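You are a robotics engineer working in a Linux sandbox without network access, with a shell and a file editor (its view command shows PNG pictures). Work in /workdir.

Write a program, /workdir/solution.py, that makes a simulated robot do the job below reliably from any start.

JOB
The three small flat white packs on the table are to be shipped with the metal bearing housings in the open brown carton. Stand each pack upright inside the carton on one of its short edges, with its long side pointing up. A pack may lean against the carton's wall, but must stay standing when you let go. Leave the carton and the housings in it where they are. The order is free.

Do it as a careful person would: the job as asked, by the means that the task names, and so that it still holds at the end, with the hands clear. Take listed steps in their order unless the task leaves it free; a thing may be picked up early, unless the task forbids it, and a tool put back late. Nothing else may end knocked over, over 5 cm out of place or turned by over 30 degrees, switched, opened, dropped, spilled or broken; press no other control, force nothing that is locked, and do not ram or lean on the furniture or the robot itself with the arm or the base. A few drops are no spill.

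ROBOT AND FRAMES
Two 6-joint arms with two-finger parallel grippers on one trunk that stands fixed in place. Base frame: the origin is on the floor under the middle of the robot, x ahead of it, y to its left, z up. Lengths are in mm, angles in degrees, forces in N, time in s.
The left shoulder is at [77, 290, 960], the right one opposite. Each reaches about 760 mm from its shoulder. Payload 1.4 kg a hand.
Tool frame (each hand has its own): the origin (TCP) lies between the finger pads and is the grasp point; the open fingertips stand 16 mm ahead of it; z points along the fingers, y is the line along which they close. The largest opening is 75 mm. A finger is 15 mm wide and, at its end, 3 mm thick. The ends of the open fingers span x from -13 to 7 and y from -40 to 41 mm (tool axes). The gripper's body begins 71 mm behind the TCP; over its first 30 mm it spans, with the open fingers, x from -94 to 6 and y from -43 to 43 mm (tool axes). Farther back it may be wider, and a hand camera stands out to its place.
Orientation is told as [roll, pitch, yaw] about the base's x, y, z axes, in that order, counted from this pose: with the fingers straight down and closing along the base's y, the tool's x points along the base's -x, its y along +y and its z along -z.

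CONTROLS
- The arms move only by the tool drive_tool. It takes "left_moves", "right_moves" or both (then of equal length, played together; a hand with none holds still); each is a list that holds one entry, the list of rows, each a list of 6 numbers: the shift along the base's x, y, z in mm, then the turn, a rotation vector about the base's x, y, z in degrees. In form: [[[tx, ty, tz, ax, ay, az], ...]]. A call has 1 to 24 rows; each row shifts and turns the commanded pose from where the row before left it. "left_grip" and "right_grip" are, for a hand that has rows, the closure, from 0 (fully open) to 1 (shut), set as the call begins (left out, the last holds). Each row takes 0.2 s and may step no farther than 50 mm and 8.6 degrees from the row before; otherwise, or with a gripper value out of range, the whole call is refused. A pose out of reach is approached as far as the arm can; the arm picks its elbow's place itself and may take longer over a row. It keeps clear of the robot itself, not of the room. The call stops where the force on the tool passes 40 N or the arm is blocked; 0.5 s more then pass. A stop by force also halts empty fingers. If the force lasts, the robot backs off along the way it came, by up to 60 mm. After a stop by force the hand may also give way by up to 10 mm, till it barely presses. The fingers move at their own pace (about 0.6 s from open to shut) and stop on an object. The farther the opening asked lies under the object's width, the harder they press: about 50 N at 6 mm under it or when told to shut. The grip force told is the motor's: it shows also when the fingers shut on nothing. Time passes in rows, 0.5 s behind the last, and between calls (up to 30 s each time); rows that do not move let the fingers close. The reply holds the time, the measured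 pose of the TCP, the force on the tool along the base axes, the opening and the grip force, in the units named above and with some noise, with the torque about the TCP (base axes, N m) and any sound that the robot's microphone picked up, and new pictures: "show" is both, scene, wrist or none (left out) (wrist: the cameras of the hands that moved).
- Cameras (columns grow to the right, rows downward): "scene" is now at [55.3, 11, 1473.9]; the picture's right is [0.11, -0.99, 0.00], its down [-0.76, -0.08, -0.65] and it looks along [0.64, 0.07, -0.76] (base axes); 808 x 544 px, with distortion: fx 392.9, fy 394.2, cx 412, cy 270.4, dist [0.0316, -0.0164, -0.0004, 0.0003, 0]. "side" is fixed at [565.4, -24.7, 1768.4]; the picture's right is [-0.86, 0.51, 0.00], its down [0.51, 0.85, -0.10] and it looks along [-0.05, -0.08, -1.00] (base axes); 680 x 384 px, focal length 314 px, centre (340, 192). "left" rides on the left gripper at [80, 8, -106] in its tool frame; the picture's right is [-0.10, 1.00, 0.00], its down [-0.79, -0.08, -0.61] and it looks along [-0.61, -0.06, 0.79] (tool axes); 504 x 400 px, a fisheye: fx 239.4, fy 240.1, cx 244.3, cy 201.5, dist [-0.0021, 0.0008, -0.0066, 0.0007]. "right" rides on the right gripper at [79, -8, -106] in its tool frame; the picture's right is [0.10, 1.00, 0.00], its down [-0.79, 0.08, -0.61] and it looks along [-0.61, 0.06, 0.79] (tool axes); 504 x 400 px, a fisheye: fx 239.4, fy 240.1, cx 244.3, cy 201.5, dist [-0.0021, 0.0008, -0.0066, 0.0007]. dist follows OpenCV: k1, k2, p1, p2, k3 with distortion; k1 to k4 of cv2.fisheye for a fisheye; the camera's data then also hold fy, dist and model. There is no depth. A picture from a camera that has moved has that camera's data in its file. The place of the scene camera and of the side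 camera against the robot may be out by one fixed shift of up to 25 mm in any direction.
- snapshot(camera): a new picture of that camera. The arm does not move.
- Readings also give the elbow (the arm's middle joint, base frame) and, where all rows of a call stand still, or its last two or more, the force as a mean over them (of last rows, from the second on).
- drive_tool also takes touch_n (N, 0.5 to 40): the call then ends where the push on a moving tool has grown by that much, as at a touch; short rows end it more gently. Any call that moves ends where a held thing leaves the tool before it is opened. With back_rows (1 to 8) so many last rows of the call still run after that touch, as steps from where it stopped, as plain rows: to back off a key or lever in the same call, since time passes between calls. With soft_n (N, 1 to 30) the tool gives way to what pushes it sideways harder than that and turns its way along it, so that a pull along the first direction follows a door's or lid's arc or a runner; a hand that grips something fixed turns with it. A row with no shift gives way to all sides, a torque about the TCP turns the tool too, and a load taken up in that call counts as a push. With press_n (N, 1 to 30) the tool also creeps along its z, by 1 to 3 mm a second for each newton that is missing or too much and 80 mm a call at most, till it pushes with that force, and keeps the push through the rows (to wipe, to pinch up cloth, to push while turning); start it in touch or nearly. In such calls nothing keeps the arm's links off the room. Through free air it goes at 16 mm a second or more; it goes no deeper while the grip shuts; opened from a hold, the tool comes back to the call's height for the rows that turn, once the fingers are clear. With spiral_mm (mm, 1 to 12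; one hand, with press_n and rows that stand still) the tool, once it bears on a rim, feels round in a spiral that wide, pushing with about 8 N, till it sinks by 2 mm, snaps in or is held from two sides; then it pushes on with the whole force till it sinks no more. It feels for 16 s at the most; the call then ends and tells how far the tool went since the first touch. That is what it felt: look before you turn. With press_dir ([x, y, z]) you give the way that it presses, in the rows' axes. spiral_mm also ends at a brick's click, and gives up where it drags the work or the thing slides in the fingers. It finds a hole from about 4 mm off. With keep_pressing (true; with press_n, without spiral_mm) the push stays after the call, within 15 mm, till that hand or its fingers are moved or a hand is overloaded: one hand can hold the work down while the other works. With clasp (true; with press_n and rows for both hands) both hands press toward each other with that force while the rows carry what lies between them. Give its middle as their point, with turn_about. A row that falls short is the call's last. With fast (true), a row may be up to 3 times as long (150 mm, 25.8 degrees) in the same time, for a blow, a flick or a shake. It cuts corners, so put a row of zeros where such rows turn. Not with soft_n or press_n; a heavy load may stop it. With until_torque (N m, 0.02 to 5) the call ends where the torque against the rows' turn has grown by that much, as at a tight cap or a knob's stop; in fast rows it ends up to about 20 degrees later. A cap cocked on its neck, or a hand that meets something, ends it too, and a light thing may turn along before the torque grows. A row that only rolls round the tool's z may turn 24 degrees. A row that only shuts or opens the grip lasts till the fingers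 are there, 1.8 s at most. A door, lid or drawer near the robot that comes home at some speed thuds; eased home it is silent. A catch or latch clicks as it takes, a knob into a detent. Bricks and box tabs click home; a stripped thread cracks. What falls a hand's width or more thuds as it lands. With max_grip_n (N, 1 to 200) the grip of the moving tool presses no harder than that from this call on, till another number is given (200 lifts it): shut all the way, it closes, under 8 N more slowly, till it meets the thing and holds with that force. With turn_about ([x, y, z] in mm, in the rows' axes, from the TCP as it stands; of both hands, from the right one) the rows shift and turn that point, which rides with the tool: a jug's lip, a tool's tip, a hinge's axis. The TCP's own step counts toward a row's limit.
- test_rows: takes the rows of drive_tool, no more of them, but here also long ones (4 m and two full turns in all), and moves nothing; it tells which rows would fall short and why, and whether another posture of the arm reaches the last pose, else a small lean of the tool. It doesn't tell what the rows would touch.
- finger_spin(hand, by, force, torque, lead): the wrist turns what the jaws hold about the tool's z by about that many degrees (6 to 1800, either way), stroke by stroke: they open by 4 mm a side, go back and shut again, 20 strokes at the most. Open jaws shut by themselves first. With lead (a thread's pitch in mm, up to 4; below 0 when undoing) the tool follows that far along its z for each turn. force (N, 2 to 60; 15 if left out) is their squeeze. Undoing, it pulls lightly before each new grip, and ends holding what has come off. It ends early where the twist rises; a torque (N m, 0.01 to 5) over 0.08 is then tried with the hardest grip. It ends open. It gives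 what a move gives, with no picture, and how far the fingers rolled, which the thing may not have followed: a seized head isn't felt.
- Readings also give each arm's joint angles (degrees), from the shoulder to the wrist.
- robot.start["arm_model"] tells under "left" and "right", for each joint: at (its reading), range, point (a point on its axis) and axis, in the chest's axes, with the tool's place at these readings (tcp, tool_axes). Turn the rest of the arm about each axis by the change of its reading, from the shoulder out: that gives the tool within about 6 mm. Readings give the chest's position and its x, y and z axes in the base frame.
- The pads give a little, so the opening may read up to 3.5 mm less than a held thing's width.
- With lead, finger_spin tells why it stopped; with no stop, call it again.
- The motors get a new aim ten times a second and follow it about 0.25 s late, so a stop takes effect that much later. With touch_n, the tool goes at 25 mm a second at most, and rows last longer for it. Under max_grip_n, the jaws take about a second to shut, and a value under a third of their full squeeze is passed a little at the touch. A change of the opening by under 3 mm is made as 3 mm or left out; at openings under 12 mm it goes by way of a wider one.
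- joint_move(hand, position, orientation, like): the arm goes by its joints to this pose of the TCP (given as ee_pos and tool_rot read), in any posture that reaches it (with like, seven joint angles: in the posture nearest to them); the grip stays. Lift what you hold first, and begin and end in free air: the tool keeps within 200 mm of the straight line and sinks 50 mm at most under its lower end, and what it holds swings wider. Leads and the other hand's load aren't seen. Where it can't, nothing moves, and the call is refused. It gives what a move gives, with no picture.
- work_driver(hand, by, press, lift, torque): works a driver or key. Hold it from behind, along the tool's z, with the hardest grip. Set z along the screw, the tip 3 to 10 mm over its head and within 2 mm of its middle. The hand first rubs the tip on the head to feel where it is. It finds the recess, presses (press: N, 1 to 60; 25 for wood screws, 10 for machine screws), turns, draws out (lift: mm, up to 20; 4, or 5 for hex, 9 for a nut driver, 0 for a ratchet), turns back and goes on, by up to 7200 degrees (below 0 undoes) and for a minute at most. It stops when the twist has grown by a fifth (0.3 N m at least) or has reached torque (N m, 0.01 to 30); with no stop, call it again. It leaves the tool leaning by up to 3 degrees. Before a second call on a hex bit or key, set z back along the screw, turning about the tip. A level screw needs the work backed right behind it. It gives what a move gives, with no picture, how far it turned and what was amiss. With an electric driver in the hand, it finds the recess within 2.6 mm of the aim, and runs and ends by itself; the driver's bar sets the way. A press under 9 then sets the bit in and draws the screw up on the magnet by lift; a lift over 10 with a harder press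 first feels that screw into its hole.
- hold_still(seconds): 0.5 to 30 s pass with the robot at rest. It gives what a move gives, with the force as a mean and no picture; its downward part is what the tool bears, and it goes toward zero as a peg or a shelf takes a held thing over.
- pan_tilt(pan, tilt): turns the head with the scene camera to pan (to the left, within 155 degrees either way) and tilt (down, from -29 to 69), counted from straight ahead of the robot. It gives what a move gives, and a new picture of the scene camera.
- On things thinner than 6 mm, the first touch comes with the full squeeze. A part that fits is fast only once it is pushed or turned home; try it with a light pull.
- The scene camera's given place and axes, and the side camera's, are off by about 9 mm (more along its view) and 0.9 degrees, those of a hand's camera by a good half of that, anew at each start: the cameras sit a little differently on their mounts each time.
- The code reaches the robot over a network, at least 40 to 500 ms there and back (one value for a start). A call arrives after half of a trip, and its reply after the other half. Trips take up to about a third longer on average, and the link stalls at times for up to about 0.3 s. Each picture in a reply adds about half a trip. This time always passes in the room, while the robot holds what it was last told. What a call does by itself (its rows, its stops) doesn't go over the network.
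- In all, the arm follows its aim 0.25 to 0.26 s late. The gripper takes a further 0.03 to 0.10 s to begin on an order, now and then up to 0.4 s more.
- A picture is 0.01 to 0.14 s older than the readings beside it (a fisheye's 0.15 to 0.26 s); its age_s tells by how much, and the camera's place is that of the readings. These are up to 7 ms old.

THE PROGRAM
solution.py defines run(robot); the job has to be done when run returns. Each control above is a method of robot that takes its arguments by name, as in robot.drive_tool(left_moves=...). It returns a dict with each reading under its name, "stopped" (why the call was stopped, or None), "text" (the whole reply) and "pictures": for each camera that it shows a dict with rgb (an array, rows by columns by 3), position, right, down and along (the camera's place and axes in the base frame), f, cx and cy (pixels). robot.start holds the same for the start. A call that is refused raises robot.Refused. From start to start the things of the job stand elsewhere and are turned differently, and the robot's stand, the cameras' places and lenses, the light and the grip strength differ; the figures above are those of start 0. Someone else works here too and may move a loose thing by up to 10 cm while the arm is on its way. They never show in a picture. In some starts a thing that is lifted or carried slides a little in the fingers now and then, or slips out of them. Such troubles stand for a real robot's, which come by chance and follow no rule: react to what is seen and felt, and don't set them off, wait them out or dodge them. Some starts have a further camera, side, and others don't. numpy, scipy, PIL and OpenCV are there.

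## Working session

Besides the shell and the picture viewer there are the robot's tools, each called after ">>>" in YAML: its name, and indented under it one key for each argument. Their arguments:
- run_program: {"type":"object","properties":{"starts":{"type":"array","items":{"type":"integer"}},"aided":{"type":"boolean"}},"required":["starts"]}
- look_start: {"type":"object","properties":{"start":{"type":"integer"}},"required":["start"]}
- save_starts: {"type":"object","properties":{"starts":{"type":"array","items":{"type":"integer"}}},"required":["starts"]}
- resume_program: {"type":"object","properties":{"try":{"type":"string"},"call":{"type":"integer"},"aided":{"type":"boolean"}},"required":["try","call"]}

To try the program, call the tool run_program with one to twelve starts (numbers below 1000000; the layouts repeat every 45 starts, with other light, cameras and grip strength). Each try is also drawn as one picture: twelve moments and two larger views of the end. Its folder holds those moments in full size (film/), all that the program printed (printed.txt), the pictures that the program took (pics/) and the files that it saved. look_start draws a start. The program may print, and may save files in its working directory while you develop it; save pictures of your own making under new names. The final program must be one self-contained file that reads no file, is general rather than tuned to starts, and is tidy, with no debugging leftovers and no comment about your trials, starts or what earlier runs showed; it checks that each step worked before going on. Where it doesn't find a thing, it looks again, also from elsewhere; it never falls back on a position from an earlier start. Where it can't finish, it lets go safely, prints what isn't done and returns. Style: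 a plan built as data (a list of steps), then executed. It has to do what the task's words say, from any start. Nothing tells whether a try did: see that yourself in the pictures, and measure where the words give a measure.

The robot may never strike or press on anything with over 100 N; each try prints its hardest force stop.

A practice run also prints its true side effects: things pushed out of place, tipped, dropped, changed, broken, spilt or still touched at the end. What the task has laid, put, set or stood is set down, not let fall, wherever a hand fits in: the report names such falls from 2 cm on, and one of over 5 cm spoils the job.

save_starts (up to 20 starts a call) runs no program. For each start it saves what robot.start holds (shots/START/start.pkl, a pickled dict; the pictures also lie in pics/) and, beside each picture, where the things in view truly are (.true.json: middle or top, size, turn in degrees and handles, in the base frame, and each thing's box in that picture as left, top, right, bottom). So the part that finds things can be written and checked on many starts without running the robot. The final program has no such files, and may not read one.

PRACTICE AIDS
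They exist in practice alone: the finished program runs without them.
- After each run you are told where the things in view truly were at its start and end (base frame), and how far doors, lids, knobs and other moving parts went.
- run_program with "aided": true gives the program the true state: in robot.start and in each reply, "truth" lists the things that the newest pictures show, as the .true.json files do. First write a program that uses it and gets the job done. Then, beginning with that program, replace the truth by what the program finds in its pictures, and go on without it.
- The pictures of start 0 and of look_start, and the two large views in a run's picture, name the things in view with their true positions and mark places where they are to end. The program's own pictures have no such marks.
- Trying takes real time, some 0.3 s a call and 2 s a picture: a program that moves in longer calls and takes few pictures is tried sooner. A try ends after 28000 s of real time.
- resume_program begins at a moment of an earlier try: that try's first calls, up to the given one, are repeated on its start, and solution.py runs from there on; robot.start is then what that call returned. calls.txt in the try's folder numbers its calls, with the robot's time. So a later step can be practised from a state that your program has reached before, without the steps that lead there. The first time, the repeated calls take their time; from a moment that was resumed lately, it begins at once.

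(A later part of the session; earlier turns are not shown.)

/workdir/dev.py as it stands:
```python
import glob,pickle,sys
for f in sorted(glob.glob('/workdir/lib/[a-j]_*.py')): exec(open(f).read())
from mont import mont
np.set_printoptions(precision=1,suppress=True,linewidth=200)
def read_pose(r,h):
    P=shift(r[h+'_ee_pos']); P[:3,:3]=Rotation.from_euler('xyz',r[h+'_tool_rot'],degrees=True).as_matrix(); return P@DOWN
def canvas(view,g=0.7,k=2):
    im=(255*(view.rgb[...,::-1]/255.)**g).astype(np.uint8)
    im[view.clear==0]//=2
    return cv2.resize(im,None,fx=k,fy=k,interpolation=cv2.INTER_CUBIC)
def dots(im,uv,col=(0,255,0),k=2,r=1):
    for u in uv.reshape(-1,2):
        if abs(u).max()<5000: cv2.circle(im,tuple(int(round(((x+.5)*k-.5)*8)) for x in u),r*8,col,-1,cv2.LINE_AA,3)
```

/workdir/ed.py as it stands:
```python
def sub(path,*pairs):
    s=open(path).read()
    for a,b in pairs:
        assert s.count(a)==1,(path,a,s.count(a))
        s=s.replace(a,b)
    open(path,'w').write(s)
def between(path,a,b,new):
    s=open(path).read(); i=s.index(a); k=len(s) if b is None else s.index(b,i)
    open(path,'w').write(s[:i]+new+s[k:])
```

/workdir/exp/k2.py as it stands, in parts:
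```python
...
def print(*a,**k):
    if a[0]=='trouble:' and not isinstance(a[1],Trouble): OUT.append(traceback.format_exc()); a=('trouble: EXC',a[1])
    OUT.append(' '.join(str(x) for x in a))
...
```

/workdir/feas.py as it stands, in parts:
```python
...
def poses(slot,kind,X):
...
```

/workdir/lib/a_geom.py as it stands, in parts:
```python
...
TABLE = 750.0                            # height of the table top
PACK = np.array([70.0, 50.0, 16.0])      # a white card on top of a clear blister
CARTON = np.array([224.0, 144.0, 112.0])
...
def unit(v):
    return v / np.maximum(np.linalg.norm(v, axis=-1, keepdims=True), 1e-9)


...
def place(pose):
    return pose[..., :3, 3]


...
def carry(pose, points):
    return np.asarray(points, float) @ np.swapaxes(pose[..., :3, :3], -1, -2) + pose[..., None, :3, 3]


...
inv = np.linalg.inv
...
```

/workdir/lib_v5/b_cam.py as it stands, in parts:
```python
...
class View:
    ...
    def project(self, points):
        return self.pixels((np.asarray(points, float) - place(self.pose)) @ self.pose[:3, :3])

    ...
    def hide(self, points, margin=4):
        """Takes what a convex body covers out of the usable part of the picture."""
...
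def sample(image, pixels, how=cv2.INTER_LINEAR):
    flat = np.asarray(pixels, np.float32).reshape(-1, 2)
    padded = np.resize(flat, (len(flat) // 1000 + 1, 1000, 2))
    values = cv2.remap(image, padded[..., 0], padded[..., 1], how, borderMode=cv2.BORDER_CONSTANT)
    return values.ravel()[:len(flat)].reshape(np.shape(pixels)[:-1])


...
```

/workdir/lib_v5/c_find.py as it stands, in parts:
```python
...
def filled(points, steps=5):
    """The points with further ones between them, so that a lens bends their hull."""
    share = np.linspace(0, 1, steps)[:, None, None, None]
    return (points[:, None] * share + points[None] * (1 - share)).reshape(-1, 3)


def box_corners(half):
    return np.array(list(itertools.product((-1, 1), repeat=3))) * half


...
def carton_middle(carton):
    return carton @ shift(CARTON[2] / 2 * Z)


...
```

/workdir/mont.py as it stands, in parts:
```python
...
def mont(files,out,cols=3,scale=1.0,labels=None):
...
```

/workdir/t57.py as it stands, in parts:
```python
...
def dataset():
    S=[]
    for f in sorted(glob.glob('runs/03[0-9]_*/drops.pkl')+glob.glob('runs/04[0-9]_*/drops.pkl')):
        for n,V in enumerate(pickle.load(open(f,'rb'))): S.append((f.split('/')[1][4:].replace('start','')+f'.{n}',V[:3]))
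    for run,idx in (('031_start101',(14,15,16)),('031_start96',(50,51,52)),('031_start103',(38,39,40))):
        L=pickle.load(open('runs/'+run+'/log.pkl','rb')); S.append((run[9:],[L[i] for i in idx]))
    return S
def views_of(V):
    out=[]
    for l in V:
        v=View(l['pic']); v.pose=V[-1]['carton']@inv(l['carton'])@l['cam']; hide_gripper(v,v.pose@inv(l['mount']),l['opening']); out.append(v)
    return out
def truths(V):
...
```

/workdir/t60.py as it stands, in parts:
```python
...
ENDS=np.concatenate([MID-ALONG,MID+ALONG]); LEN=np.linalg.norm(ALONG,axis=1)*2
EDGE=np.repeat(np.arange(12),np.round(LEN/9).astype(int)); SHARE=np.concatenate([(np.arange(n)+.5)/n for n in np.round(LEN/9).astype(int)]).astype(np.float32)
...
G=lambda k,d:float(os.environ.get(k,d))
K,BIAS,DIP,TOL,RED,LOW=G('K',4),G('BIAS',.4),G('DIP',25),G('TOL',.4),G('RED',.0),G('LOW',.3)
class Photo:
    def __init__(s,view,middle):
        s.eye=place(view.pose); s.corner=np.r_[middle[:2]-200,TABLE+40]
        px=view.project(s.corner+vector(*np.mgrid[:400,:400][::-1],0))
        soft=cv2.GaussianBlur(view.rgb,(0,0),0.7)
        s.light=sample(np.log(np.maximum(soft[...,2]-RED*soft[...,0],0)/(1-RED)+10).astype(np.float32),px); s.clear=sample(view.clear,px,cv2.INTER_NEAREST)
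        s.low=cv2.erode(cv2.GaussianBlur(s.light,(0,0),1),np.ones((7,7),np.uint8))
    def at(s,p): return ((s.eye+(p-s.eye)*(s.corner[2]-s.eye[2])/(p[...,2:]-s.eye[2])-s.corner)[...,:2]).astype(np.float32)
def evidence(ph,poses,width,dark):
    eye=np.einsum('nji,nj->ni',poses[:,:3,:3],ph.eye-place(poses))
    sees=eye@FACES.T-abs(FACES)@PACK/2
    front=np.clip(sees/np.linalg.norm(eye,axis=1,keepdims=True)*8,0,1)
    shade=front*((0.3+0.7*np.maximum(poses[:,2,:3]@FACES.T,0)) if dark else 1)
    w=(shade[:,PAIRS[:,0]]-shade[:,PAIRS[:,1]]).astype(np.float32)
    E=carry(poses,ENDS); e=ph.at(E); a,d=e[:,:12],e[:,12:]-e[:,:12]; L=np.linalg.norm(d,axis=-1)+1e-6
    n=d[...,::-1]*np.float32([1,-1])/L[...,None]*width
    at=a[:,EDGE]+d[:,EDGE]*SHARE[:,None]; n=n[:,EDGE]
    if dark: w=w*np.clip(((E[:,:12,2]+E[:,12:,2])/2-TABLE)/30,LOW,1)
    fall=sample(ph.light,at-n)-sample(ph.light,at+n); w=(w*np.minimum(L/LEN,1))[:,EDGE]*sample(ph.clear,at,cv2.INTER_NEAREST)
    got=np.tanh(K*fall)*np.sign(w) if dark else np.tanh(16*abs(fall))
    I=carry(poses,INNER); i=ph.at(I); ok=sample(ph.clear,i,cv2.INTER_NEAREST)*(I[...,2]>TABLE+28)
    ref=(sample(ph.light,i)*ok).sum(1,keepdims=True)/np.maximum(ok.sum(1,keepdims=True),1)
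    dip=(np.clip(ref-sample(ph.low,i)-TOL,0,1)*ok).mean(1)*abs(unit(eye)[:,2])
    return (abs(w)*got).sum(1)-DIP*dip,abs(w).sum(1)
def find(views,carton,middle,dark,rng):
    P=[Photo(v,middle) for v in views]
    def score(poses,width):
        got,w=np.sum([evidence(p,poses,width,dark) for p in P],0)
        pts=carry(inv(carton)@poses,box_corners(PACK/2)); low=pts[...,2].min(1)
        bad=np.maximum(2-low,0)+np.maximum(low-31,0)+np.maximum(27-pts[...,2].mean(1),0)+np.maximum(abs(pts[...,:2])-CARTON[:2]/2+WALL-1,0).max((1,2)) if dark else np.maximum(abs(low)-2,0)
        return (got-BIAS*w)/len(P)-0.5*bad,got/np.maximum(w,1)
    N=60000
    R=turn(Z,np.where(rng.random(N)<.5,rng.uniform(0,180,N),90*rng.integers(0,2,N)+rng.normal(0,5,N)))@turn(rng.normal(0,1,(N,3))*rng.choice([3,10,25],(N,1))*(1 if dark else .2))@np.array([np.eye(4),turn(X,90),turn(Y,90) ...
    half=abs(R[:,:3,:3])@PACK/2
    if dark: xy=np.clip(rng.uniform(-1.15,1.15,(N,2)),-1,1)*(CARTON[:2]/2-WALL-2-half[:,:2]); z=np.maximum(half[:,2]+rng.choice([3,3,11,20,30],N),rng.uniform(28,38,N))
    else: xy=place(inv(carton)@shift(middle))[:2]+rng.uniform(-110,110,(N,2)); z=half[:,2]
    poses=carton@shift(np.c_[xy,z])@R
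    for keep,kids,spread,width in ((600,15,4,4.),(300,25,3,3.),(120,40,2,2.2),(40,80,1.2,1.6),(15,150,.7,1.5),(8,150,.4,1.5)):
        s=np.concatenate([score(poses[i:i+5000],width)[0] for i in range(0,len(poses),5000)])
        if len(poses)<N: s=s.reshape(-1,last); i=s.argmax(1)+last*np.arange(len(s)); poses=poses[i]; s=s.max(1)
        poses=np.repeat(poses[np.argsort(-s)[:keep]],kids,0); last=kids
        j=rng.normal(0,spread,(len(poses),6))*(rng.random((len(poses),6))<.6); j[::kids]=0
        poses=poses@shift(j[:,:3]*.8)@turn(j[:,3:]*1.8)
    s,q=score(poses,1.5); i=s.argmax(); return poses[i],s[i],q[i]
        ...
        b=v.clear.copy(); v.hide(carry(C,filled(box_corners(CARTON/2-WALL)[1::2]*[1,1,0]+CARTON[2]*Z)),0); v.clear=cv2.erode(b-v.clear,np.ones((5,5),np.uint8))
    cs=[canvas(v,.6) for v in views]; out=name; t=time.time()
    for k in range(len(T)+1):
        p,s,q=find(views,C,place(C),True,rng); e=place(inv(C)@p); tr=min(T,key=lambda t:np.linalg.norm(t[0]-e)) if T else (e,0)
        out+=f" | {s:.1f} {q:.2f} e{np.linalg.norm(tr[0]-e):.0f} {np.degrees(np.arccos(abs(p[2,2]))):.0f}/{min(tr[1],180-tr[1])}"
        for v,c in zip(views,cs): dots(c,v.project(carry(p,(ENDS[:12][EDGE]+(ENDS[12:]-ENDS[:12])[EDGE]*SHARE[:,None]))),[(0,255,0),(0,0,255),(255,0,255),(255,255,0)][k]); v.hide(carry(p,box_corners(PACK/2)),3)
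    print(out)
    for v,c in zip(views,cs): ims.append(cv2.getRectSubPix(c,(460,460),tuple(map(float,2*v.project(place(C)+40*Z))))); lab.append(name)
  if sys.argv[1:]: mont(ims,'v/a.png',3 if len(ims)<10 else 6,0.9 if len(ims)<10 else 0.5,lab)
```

```bash
cd /workdir && export OMP_NUM_THREADS=1; python - <<'E'
from ed import *
sub('t60.py',("s.low=cv2.erode(cv2.GaussianBlur(s.light,(0,0),1),np.ones((7,7),np.uint8))","s.low=cv2.erode(sample(np.log(soft[...,1]+10),px),np.ones((7,7),np.uint8))"),
("""    ref=(sample(ph.light,i)*ok).sum(1,keepdims=True)/np.maximum(ok.sum(1,keepdims=True),1)
    dip=(np.clip(ref-sample(ph.low,i)-TOL,0,1)*ok).mean(1)*abs(unit(eye)[:,2])""",
"""    low=sample(ph.low,i)*ok
    dip=(np.clip(low.max(1,keepdims=True)-low-TOL,0,1)*ok).mean(1)*abs(unit(eye)[:,2])"""))
E
(TOL=0.25 DIP=40 RED=0.3 python t60.py > v/o2.txt &) ; TOL=0.4 DIP=40 RED=0.3 python t60.py > v/o1.txt; sleep 5; cat v/o1.txt; echo; cat v/o2.txt
```

```text
24.2 | 15.3 0.95 e2 9/0 | 5.9 0.95 e23 11/0
34.0 | 8.8 0.84 e2 87/90 | 5.6 0.67 e76 0/90
34.1 | 6.3 0.79 e6 83/90 | 3.5 0.64 e27 19/90
37.2 | 15.4 0.94 e2 4/0 | 2.9 0.78 e27 57/0
42.0 | 6.4 0.89 e1 89/90 | 6.7 0.77 e28 4/90
42.1 | 5.4 0.71 e50 3/90 | 4.5 0.72 e109 11/90
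42.2 | 6.8 0.71 e125 8/90 | 3.5 0.75 e26 64/90
137.1 | 10.0 0.88 e1 88/90 | 4.1 0.62 e29 2/90
138.1 | 13.1 0.87 e3 5/11 | 6.1 0.91 e17 12/11
138.2 | 14.6 0.92 e2 3/10 | 11.1 0.94 e8 3/27 | 5.0 0.86 e10 12/10
142.0 | 6.3 0.81 e2 76/77 | 7.9 0.70 e93 3/77
144.0 | 5.6 0.69 e13 79/74 | 6.4 0.77 e27 16/74
144.1 | 5.4 0.68 e8 89/56 | 9.0 0.81 e5 16/28 | 4.2 0.85 e24 16/28
101 | 7.9 0.80 e3 89/90 | 3.4 0.93 e99 29/90
96 | 10.7 0.89 e2 23/22 | 4.2 0.87 e3 89/90 | 4.1 0.81 e6 88/90 | 4.8 0.81 e36 3/90
103 | 6.9 0.83 e6 88/90 | 7.0 0.74 e28 11/90 | 3.9 0.65 e47 4/90 | 4.2 0.68 e69 15/90

24.2 | 14.0 0.90 e2 9/0 | 5.8 0.95 e24 12/0
34.0 | 8.7 0.84 e2 88/90 | 5.4 0.70 e75 1/90
34.1 | 6.5 0.80 e5 84/90 | 3.1 0.60 e67 10/90
37.2 | 14.7 0.91 e2 3/0 | 2.8 0.71 e25 29/0
42.0 | 6.3 0.88 e2 90/90 | 6.2 0.76 e28 3/90
42.1 | 5.2 0.72 e50 2/90 | 3.8 0.59 e142 85/90
42.2 | 3.4 0.66 e128 85/90 | 3.8 0.63 e45 64/90
137.1 | 9.2 0.85 e3 82/90 | 5.1 0.66 e29 5/90
138.1 | 11.8 0.82 e3 4/11 | 6.4 0.90 e16 15/11
138.2 | 13.8 0.89 e2 4/10 | 11.3 0.93 e8 3/27 | 5.1 0.91 e10 9/10
142.0 | 6.0 0.79 e2 77/77 | 8.0 0.70 e93 2/77
144.0 | 4.6 0.66 e10 80/74 | 6.4 0.77 e27 24/74
144.1 | 5.4 0.68 e8 88/56 | 6.7 0.70 e7 17/28 | 4.5 0.75 e27 14/28
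101 | 7.6 0.84 e5 81/90 | 3.5 0.90 e98 17/90
96 | 9.5 0.84 e2 22/22 | 4.2 0.81 e6 86/90 | 5.0 0.82 e36 4/90 | 4.1 0.83 e4 89/90
103 | 6.9 0.82 e6 88/90 | 7.9 0.79 e29 6/90 | 3.4 0.72 e37 12/90 | 3.3 0.69 e67 19/90
```

```bash
cd /workdir && export OMP_NUM_THREADS=1; TOL=0.3 DIP=40 RED=0.3 python t60.py 42.0 142.0 103
```

```text
42.0 | 6.3 0.88 e2 90/90 | 6.3 0.75 e28 2/90
142.0 | 6.3 0.82 e2 76/77 | 7.5 0.71 e94 4/77
103 | 6.9 0.82 e11 88/90 | 6.2 0.78 e31 11/90 | 3.9 0.73 e35 28/90 | 2.9 0.54 e77 81/90
```

View /workdir/v/a.png

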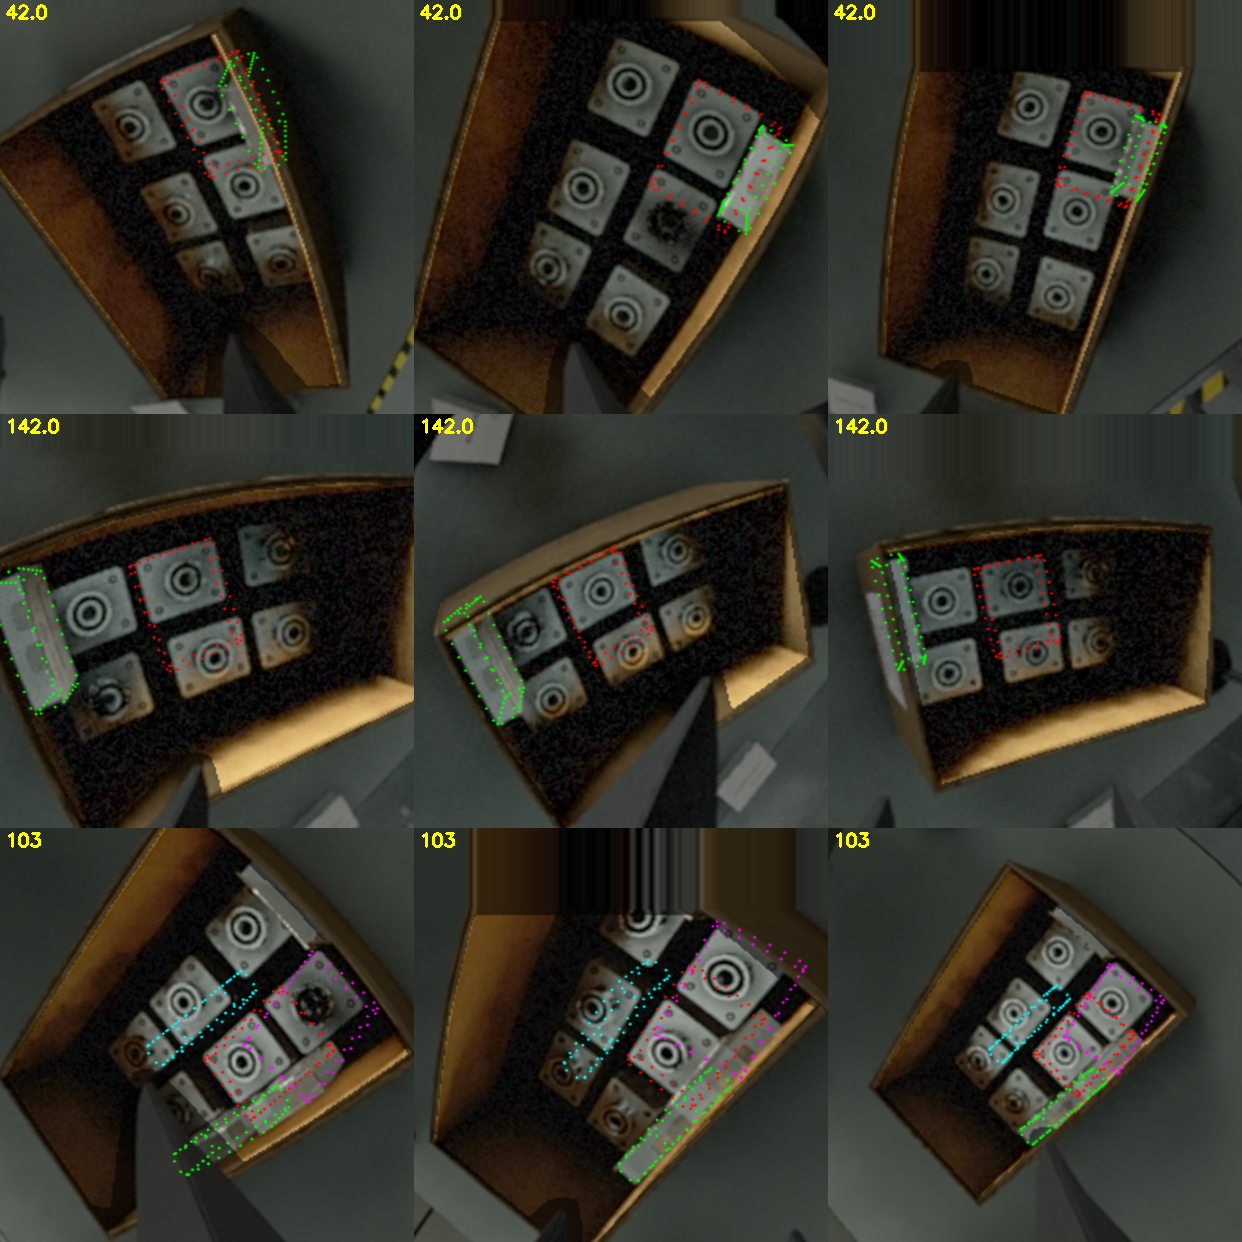

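```bash
cd /workdir && export OMP_NUM_THREADS=1; python - <<'E'
from ed import *
sub('t60.py',("*(I[...,2]>TABLE+28)","*(I[...,2]>TABLE+18*dark)"),
("def find(views,carton,middle,dark,rng):\n","def find(views,carton,middle,dark,rng,housings):\n    boss=carry(carton,np.array([(x+dx,y+dy,z) for x,y in housings for dx,dy,z in ((0,0,28),(9,0,28),(-9,0,28),(0,9,28),(0,-9,28),(0,0,16))]))\n"),
("        return (got-BIAS*w)","        if dark: bad=bad+np.maximum((PACK/2-abs(np.einsum('nkj,nji->nki',boss-place(poses)[:,None],poses[:,:3,:3]))).min(-1).max(-1),0)\n        return (got-BIAS*w)"),
("True,rng)","True,rng,H)"),("    cs=[canvas","    H=V[0].get('housings',[]); H=H if len(H) else [(x,y) for x in (-62,0,62) for y in (-28,28)]\n    cs=[canvas"))
E
(TOL=0.25 DIP=25 RED=0.3 python t60.py > v/o2.txt &) ; TOL=0.4 DIP=40 RED=0.3 python t60.py > v/o1.txt; sleep 5; cat v/o1.txt; echo; cat v/o2.txt; python - <<'E'
from t57 import *
print([np.round(V[0]['housings']).tolist() for n,V in dataset()[:9:3]])
E
```

```text
24.2 | 15.3 0.95 e2 8/0 | 1.8 0.55 e20 35/0
34.0 | 8.7 0.83 e2 88/90 | 0.6 0.58 e14 84/90
34.1 | 6.8 0.82 e1 87/90 | 1.2 0.57 e37 90/90
37.2 | 15.4 0.94 e2 4/0 | 2.6 0.80 e31 70/0
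42.0 | 6.5 0.89 e1 90/90 | 1.6 0.48 e90 78/90
42.1 | 4.4 0.63 e145 88/90 | 2.6 0.70 e127 90/90
42.2 | 3.6 0.59 e141 86/90 | 3.5 0.75 e26 65/90
137.1 | 9.5 0.86 e1 89/90 | 2.3 0.57 e21 82/90
138.1 | 12.5 0.84 e1 1/11 | 5.4 0.86 e7 4/11
138.2 | 14.3 0.91 e1 3/10 | 9.9 0.92 e2 9/27 | 4.0 0.84 e13 18/10
142.0 | 6.3 0.82 e2 76/77 | 1.7 0.50 e111 72/77
144.0 | 5.5 0.69 e12 79/74 | 4.4 0.65 e17 12/74
144.1 | 5.4 0.67 e7 89/56 | 9.1 0.82 e5 19/28 | 2.8 0.65 e34 87/28
101 | 6.0 0.86 e6 75/90 | 2.1 0.62 e93 88/90
96 | 10.4 0.88 e2 24/22 | 4.2 0.81 e7 87/90 | 4.1 0.81 e7 88/90 | 1.6 0.70 e63 88/90
103 | 6.8 0.82 e7 88/90 | 3.0 0.67 e10 86/90 | 2.4 0.80 e4 87/90 | 1.9 0.55 e34 80/90

24.2 | 14.4 0.92 e2 10/0 | 2.0 0.61 e13 7/0
34.0 | 8.7 0.83 e2 87/90 | 0.7 0.61 e9 78/90
34.1 | 6.6 0.81 e4 85/90 | 0.8 0.53 e37 85/90
37.2 | 15.2 0.93 e2 4/0 | 2.5 0.77 e33 71/0
42.0 | 6.4 0.88 e1 89/90 | 1.8 0.50 e53 84/90
42.1 | 4.6 0.64 e145 87/90 | 3.2 0.58 e118 81/90
42.2 | 3.5 0.59 e141 87/90 | 3.9 0.64 e80 85/90
137.1 | 9.7 0.87 e1 89/90 | 2.9 0.62 e21 79/90
138.1 | 11.8 0.81 e1 2/11 | 5.3 0.78 e6 10/11
138.2 | 13.8 0.89 e1 4/10 | 9.5 0.88 e2 10/27 | 3.9 0.65 e12 20/10
142.0 | 5.9 0.78 e3 77/77 | 2.1 0.54 e109 78/77
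144.0 | 6.6 0.68 e3 75/74 | 4.6 0.63 e54 79/74
144.1 | 5.2 0.67 e8 86/56 | 8.0 0.76 e6 18/28 | 3.1 0.95 e18 66/56
101 | 6.7 0.74 e4 88/90 | 2.7 0.60 e89 85/90
96 | 9.7 0.84 e5 22/22 | 4.3 0.82 e8 88/90 | 4.1 0.81 e6 88/90 | 1.7 0.72 e63 88/90
103 | 6.8 0.82 e6 88/90 | 3.0 0.55 e74 83/90 | 2.6 0.63 e12 88/90 | 2.5 0.81 e4 89/90Traceback (most recent call last):
  File "<stdin>", line 2, in <module>
KeyError: 'housings'
```

```bash
cd /workdir && export OMP_NUM_THREADS=1; TOL=0.35 DIP=30 RED=0.3 python t60.py 42.1 144.0 144.1
```

```text
42.1 | 3.9 0.60 e143 84/90 | 2.6 0.65 e127 90/90
144.0 | 5.1 0.66 e8 85/74 | 4.0 0.60 e54 76/74
144.1 | 5.5 0.69 e8 86/56 | 8.9 0.79 e4 15/28 | 2.7 0.65 e36 88/28
```

View /workdir/v/a.png

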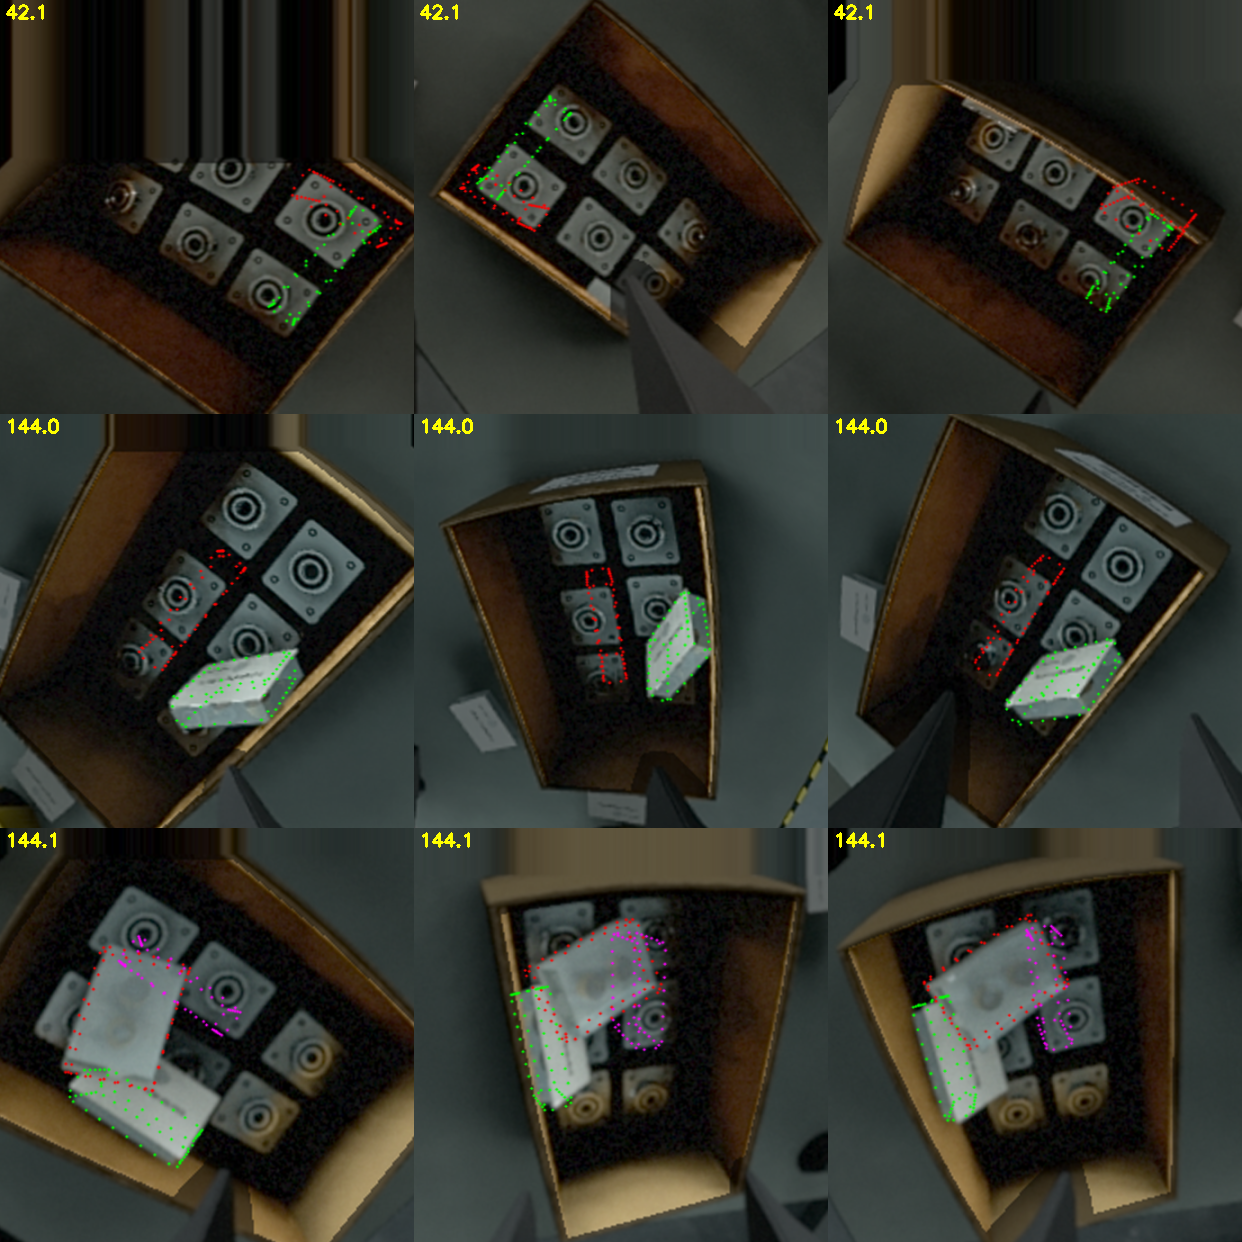

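```bash
cd /workdir && export OMP_NUM_THREADS=1; python - <<'E'
from ed import *
sub('t60.py',("((0.3+0.7*np.maximum","((SH+(1-SH)*np.maximum"),("class Photo","SH=G('SH',.3)\nclass Photo"),(".mean(1)*abs(unit(eye)[:,2])",".mean(1)*np.maximum(abs(unit(eye)[:,2]),.5)"),
("    print(out)\n","    print(out.replace(' | ','|'),end='  ' if len(T)<2 else '\\n')\n"))
E
export TOL=0.4 DIP=30 RED=0.3; (SH=0.55 python t60.py > v/o2.txt; SH=0.55 BIAS=0.3 K=3 python t60.py > v/o4.txt ) & SH=0.3 python t60.py > v/o1.txt;  SH=0.8 python t60.py > v/o3.txt; wait; for i in 1 2 3 4; do cat v/o$i.txt; echo; done
```

```text
24.2|15.3 0.95 e2 9/0|2.0 0.90 e24 19/0  34.0|8.7 0.83 e2 87/90|0.6 0.53 e16 85/90  34.1|6.7 0.81 e2 90/90|0.7 0.62 e28 90/90  37.2|15.6 0.94 e2 3/0|1.8 0.69 e32 72/0  42.0|6.5 0.89 e1 90/90|1.3 0.53 e30 86/90  42.1|1.8 0.89 e7 89/90|1.8 0.52 e52 5/90  42.2|1.9 0.96 e12 89/90|2.4 0.67 e26 68/90  137.1|9.5 0.86 e2 88/90|1.0 0.58 e31 82/90  138.1|12.5 0.84 e2 1/11|5.1 0.84 e6 2/11  138.2|14.3 0.91 e1 3/10|9.8 0.91 e2 9/27|3.9 0.82 e15 11/10
142.0|6.2 0.81 e2 76/77|0.7 0.68 e20 88/77  144.0|4.7 0.65 e4 83/74|2.7 0.64 e17 33/74  144.1|5.7 0.61 e5 17/28|7.7 0.87 e3 61/56|2.9 0.67 e35 84/28
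101|5.1 0.66 e3 89/90|2.3 0.90 e7 89/90  96|10.8 0.89 e2 21/22|3.3 0.72 e8 87/90|3.4 0.75 e6 88/90|1.3 0.60 e33 86/90
103|5.9 0.78 e15 89/90|3.2 0.67 e8 90/90|2.4 0.80 e3 89/90|1.4 0.60 e24 77/90

24.2|15.4 0.95 e2 7/0|2.7 0.79 e19 46/0  34.0|9.7 0.89 e1 86/90|0.5 0.58 e11 85/90  34.1|7.7 0.88 e2 90/90|0.9 0.53 e37 84/90  37.2|16.2 0.95 e2 2/0|2.7 0.83 e29 73/0  42.0|6.1 0.87 e3 89/90|1.3 0.53 e29 87/90  42.1|2.9 0.58 e58 56/90|1.7 0.95 e18 78/90  42.2|2.0 0.89 e12 89/90|2.7 0.69 e26 66/90  137.1|9.1 0.83 e2 89/90|1.6 0.52 e23 82/90  138.1|12.4 0.83 e2 3/11|4.5 0.82 e8 4/11  138.2|13.8 0.88 e0 4/10|10.8 0.93 e2 9/27|4.3 0.74 e8 5/10
142.0|6.7 0.83 e3 76/77|0.7 0.66 e12 90/77  144.0|8.3 0.73 e3 77/74|3.0 0.61 e21 11/74  144.1|5.7 0.61 e9 23/28|8.4 0.88 e4 58/56|3.1 0.69 e28 85/28
101|3.3 0.57 e5 89/90|1.4 0.71 e108 89/90  96|11.2 0.90 e4 23/22|3.6 0.82 e3 89/90|3.2 0.71 e7 88/90|1.3 0.78 e28 90/22
103|6.7 0.79 e14 89/90|3.3 0.65 e11 86/90|2.3 0.79 e3 89/90|1.6 0.58 e33 82/90

24.2|15.6 0.95 e2 6/0|2.6 0.69 e22 72/0  34.0|10.8 0.94 e2 88/90|1.8 0.51 e30 11/90  34.1|7.6 0.87 e3 88/90|0.5 0.56 e17 73/90  37.2|16.8 0.96 e2 2/0|3.2 0.76 e27 68/0  42.0|6.0 0.87 e4 90/90|1.4 0.54 e30 87/90  42.1|2.3 0.83 e9 87/90|1.3 0.61 e33 69/90  42.2|2.6 0.94 e11 89/90|2.6 0.69 e24 66/90  137.1|10.6 0.88 e1 89/90|2.3 0.57 e23 81/90  138.1|13.9 0.88 e2 14/11|5.3 0.78 e38 70/11  138.2|13.8 0.88 e1 4/10|11.3 0.96 e2 14/27|4.5 0.79 e8 5/10
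142.0|7.2 0.85 e1 77/77|1.0 0.59 e21 89/77  144.0|11.2 0.81 e3 76/74|3.7 0.69 e20 16/74  144.1|6.5 0.65 e3 62/56|10.3 0.90 e4 17/28|3.2 0.69 e27 89/28
101|1.4 0.71 e103 87/90|2.5 0.54 e2 90/90  96|11.5 0.91 e1 24/22|3.8 0.84 e3 89/90|3.2 0.73 e6 87/90|1.5 0.68 e17 24/22
103|7.3 0.80 e3 89/90|3.4 0.77 e14 88/90|2.2 0.76 e3 88/90|1.6 0.56 e35 78/90

24.2|17.2 0.92 e2 9/0|2.6 0.74 e19 45/0  34.0|11.4 0.87 e2 88/90|1.4 0.38 e32 15/90  34.1|8.1 0.80 e2 90/90|1.5 0.52 e36 89/90  37.2|18.6 0.93 e2 2/0|2.9 0.69 e29 69/0  42.0|7.2 0.85 e2 89/90|1.7 0.47 e31 86/90  42.1|3.7 0.53 e59 56/90|1.9 0.94 e17 77/90  42.2|2.3 0.80 e9 88/90|3.3 0.55 e121 86/90  137.1|11.6 0.84 e1 90/90|2.5 0.49 e22 82/90  138.1|13.9 0.78 e2 3/11|6.6 0.61 e21 11/11  138.2|15.5 0.84 e1 3/10|11.6 0.91 e2 10/27|5.2 0.73 e8 5/10
142.0|7.7 0.80 e3 77/77|0.9 0.62 e21 90/77  144.0|11.0 0.75 e5 75/74|3.8 0.56 e21 11/74  144.1|8.0 0.59 e6 19/28|10.2 0.88 e4 58/56|3.5 0.61 e35 86/28
101|5.0 0.56 e8 90/90|1.7 0.66 e109 90/90  96|12.8 0.87 e3 22/22|4.2 0.74 e5 89/90|3.9 0.68 e8 87/90|1.6 0.72 e44 85/22
103|7.7 0.76 e14 89/90|4.2 0.65 e14 89/90|2.6 0.74 e4 88/90|2.2 0.53 e32 79/90
```

```bash
cd /workdir && export OMP_NUM_THREADS=1 TOL=0.4 DIP=30 RED=0.3 SH=0.6; cat > t61.py <<'E'
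from t60 import *
import t60
ims=[];lab=[]; rng=np.random.default_rng(0)
for name,V in dataset():
    if name not in ('137.2','144.2','37.0','136.2','9.0','34.0x','24.0'): continue
    views=views_of(V); C=V[-1]['carton']; T=truths(V); mid=place(V[0]['drop'])
    for v in views: v.hide(carry(carton_middle(C),filled(box_corners(CARTON/2))),2)
    cs=[canvas(v,.6) for v in views]; out=name
    for k in range(2):
        p,s,q=find(views,C,mid,False,rng,[(0,0)]); e=place(inv(C)@p); tr=min(T,key=lambda t:np.linalg.norm(t[0]-e)) if T else (e,0)
        out+=f" | {s:.1f} {q:.2f} e{np.linalg.norm(tr[0]-e):.0f} {np.degrees(np.arccos(abs(p[2,2]))):.0f}/{min(tr[1],180-tr[1])}"
        for v,c in zip(views,cs): dots(c,v.project(carry(p,(ENDS[:12][EDGE]+(ENDS[12:]-ENDS[:12])[EDGE]*SHARE[:,None]))),[(0,255,0),(0,0,255)][k]); v.hide(carry(p,box_corners(PACK/2)),3)
        if not k: p0=p
    print(out)
    for v,c in zip(views,cs): ims.append(cv2.getRectSubPix(c,(400,400),tuple(map(float,2*v.project(place(p0)))))); lab.append(name)
mont(ims,'v/a.png',6,0.55,lab)
E
python t61.py
```

```text
Traceback (most recent call last):
  File "/workdir/t61.py", line 6, in <module>
    views=views_of(V); C=V[-1]['carton']; T=truths(V); mid=place(V[0]['drop'])
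                                                                 ~~~~^^^^^^^^
KeyError: 'drop'
```

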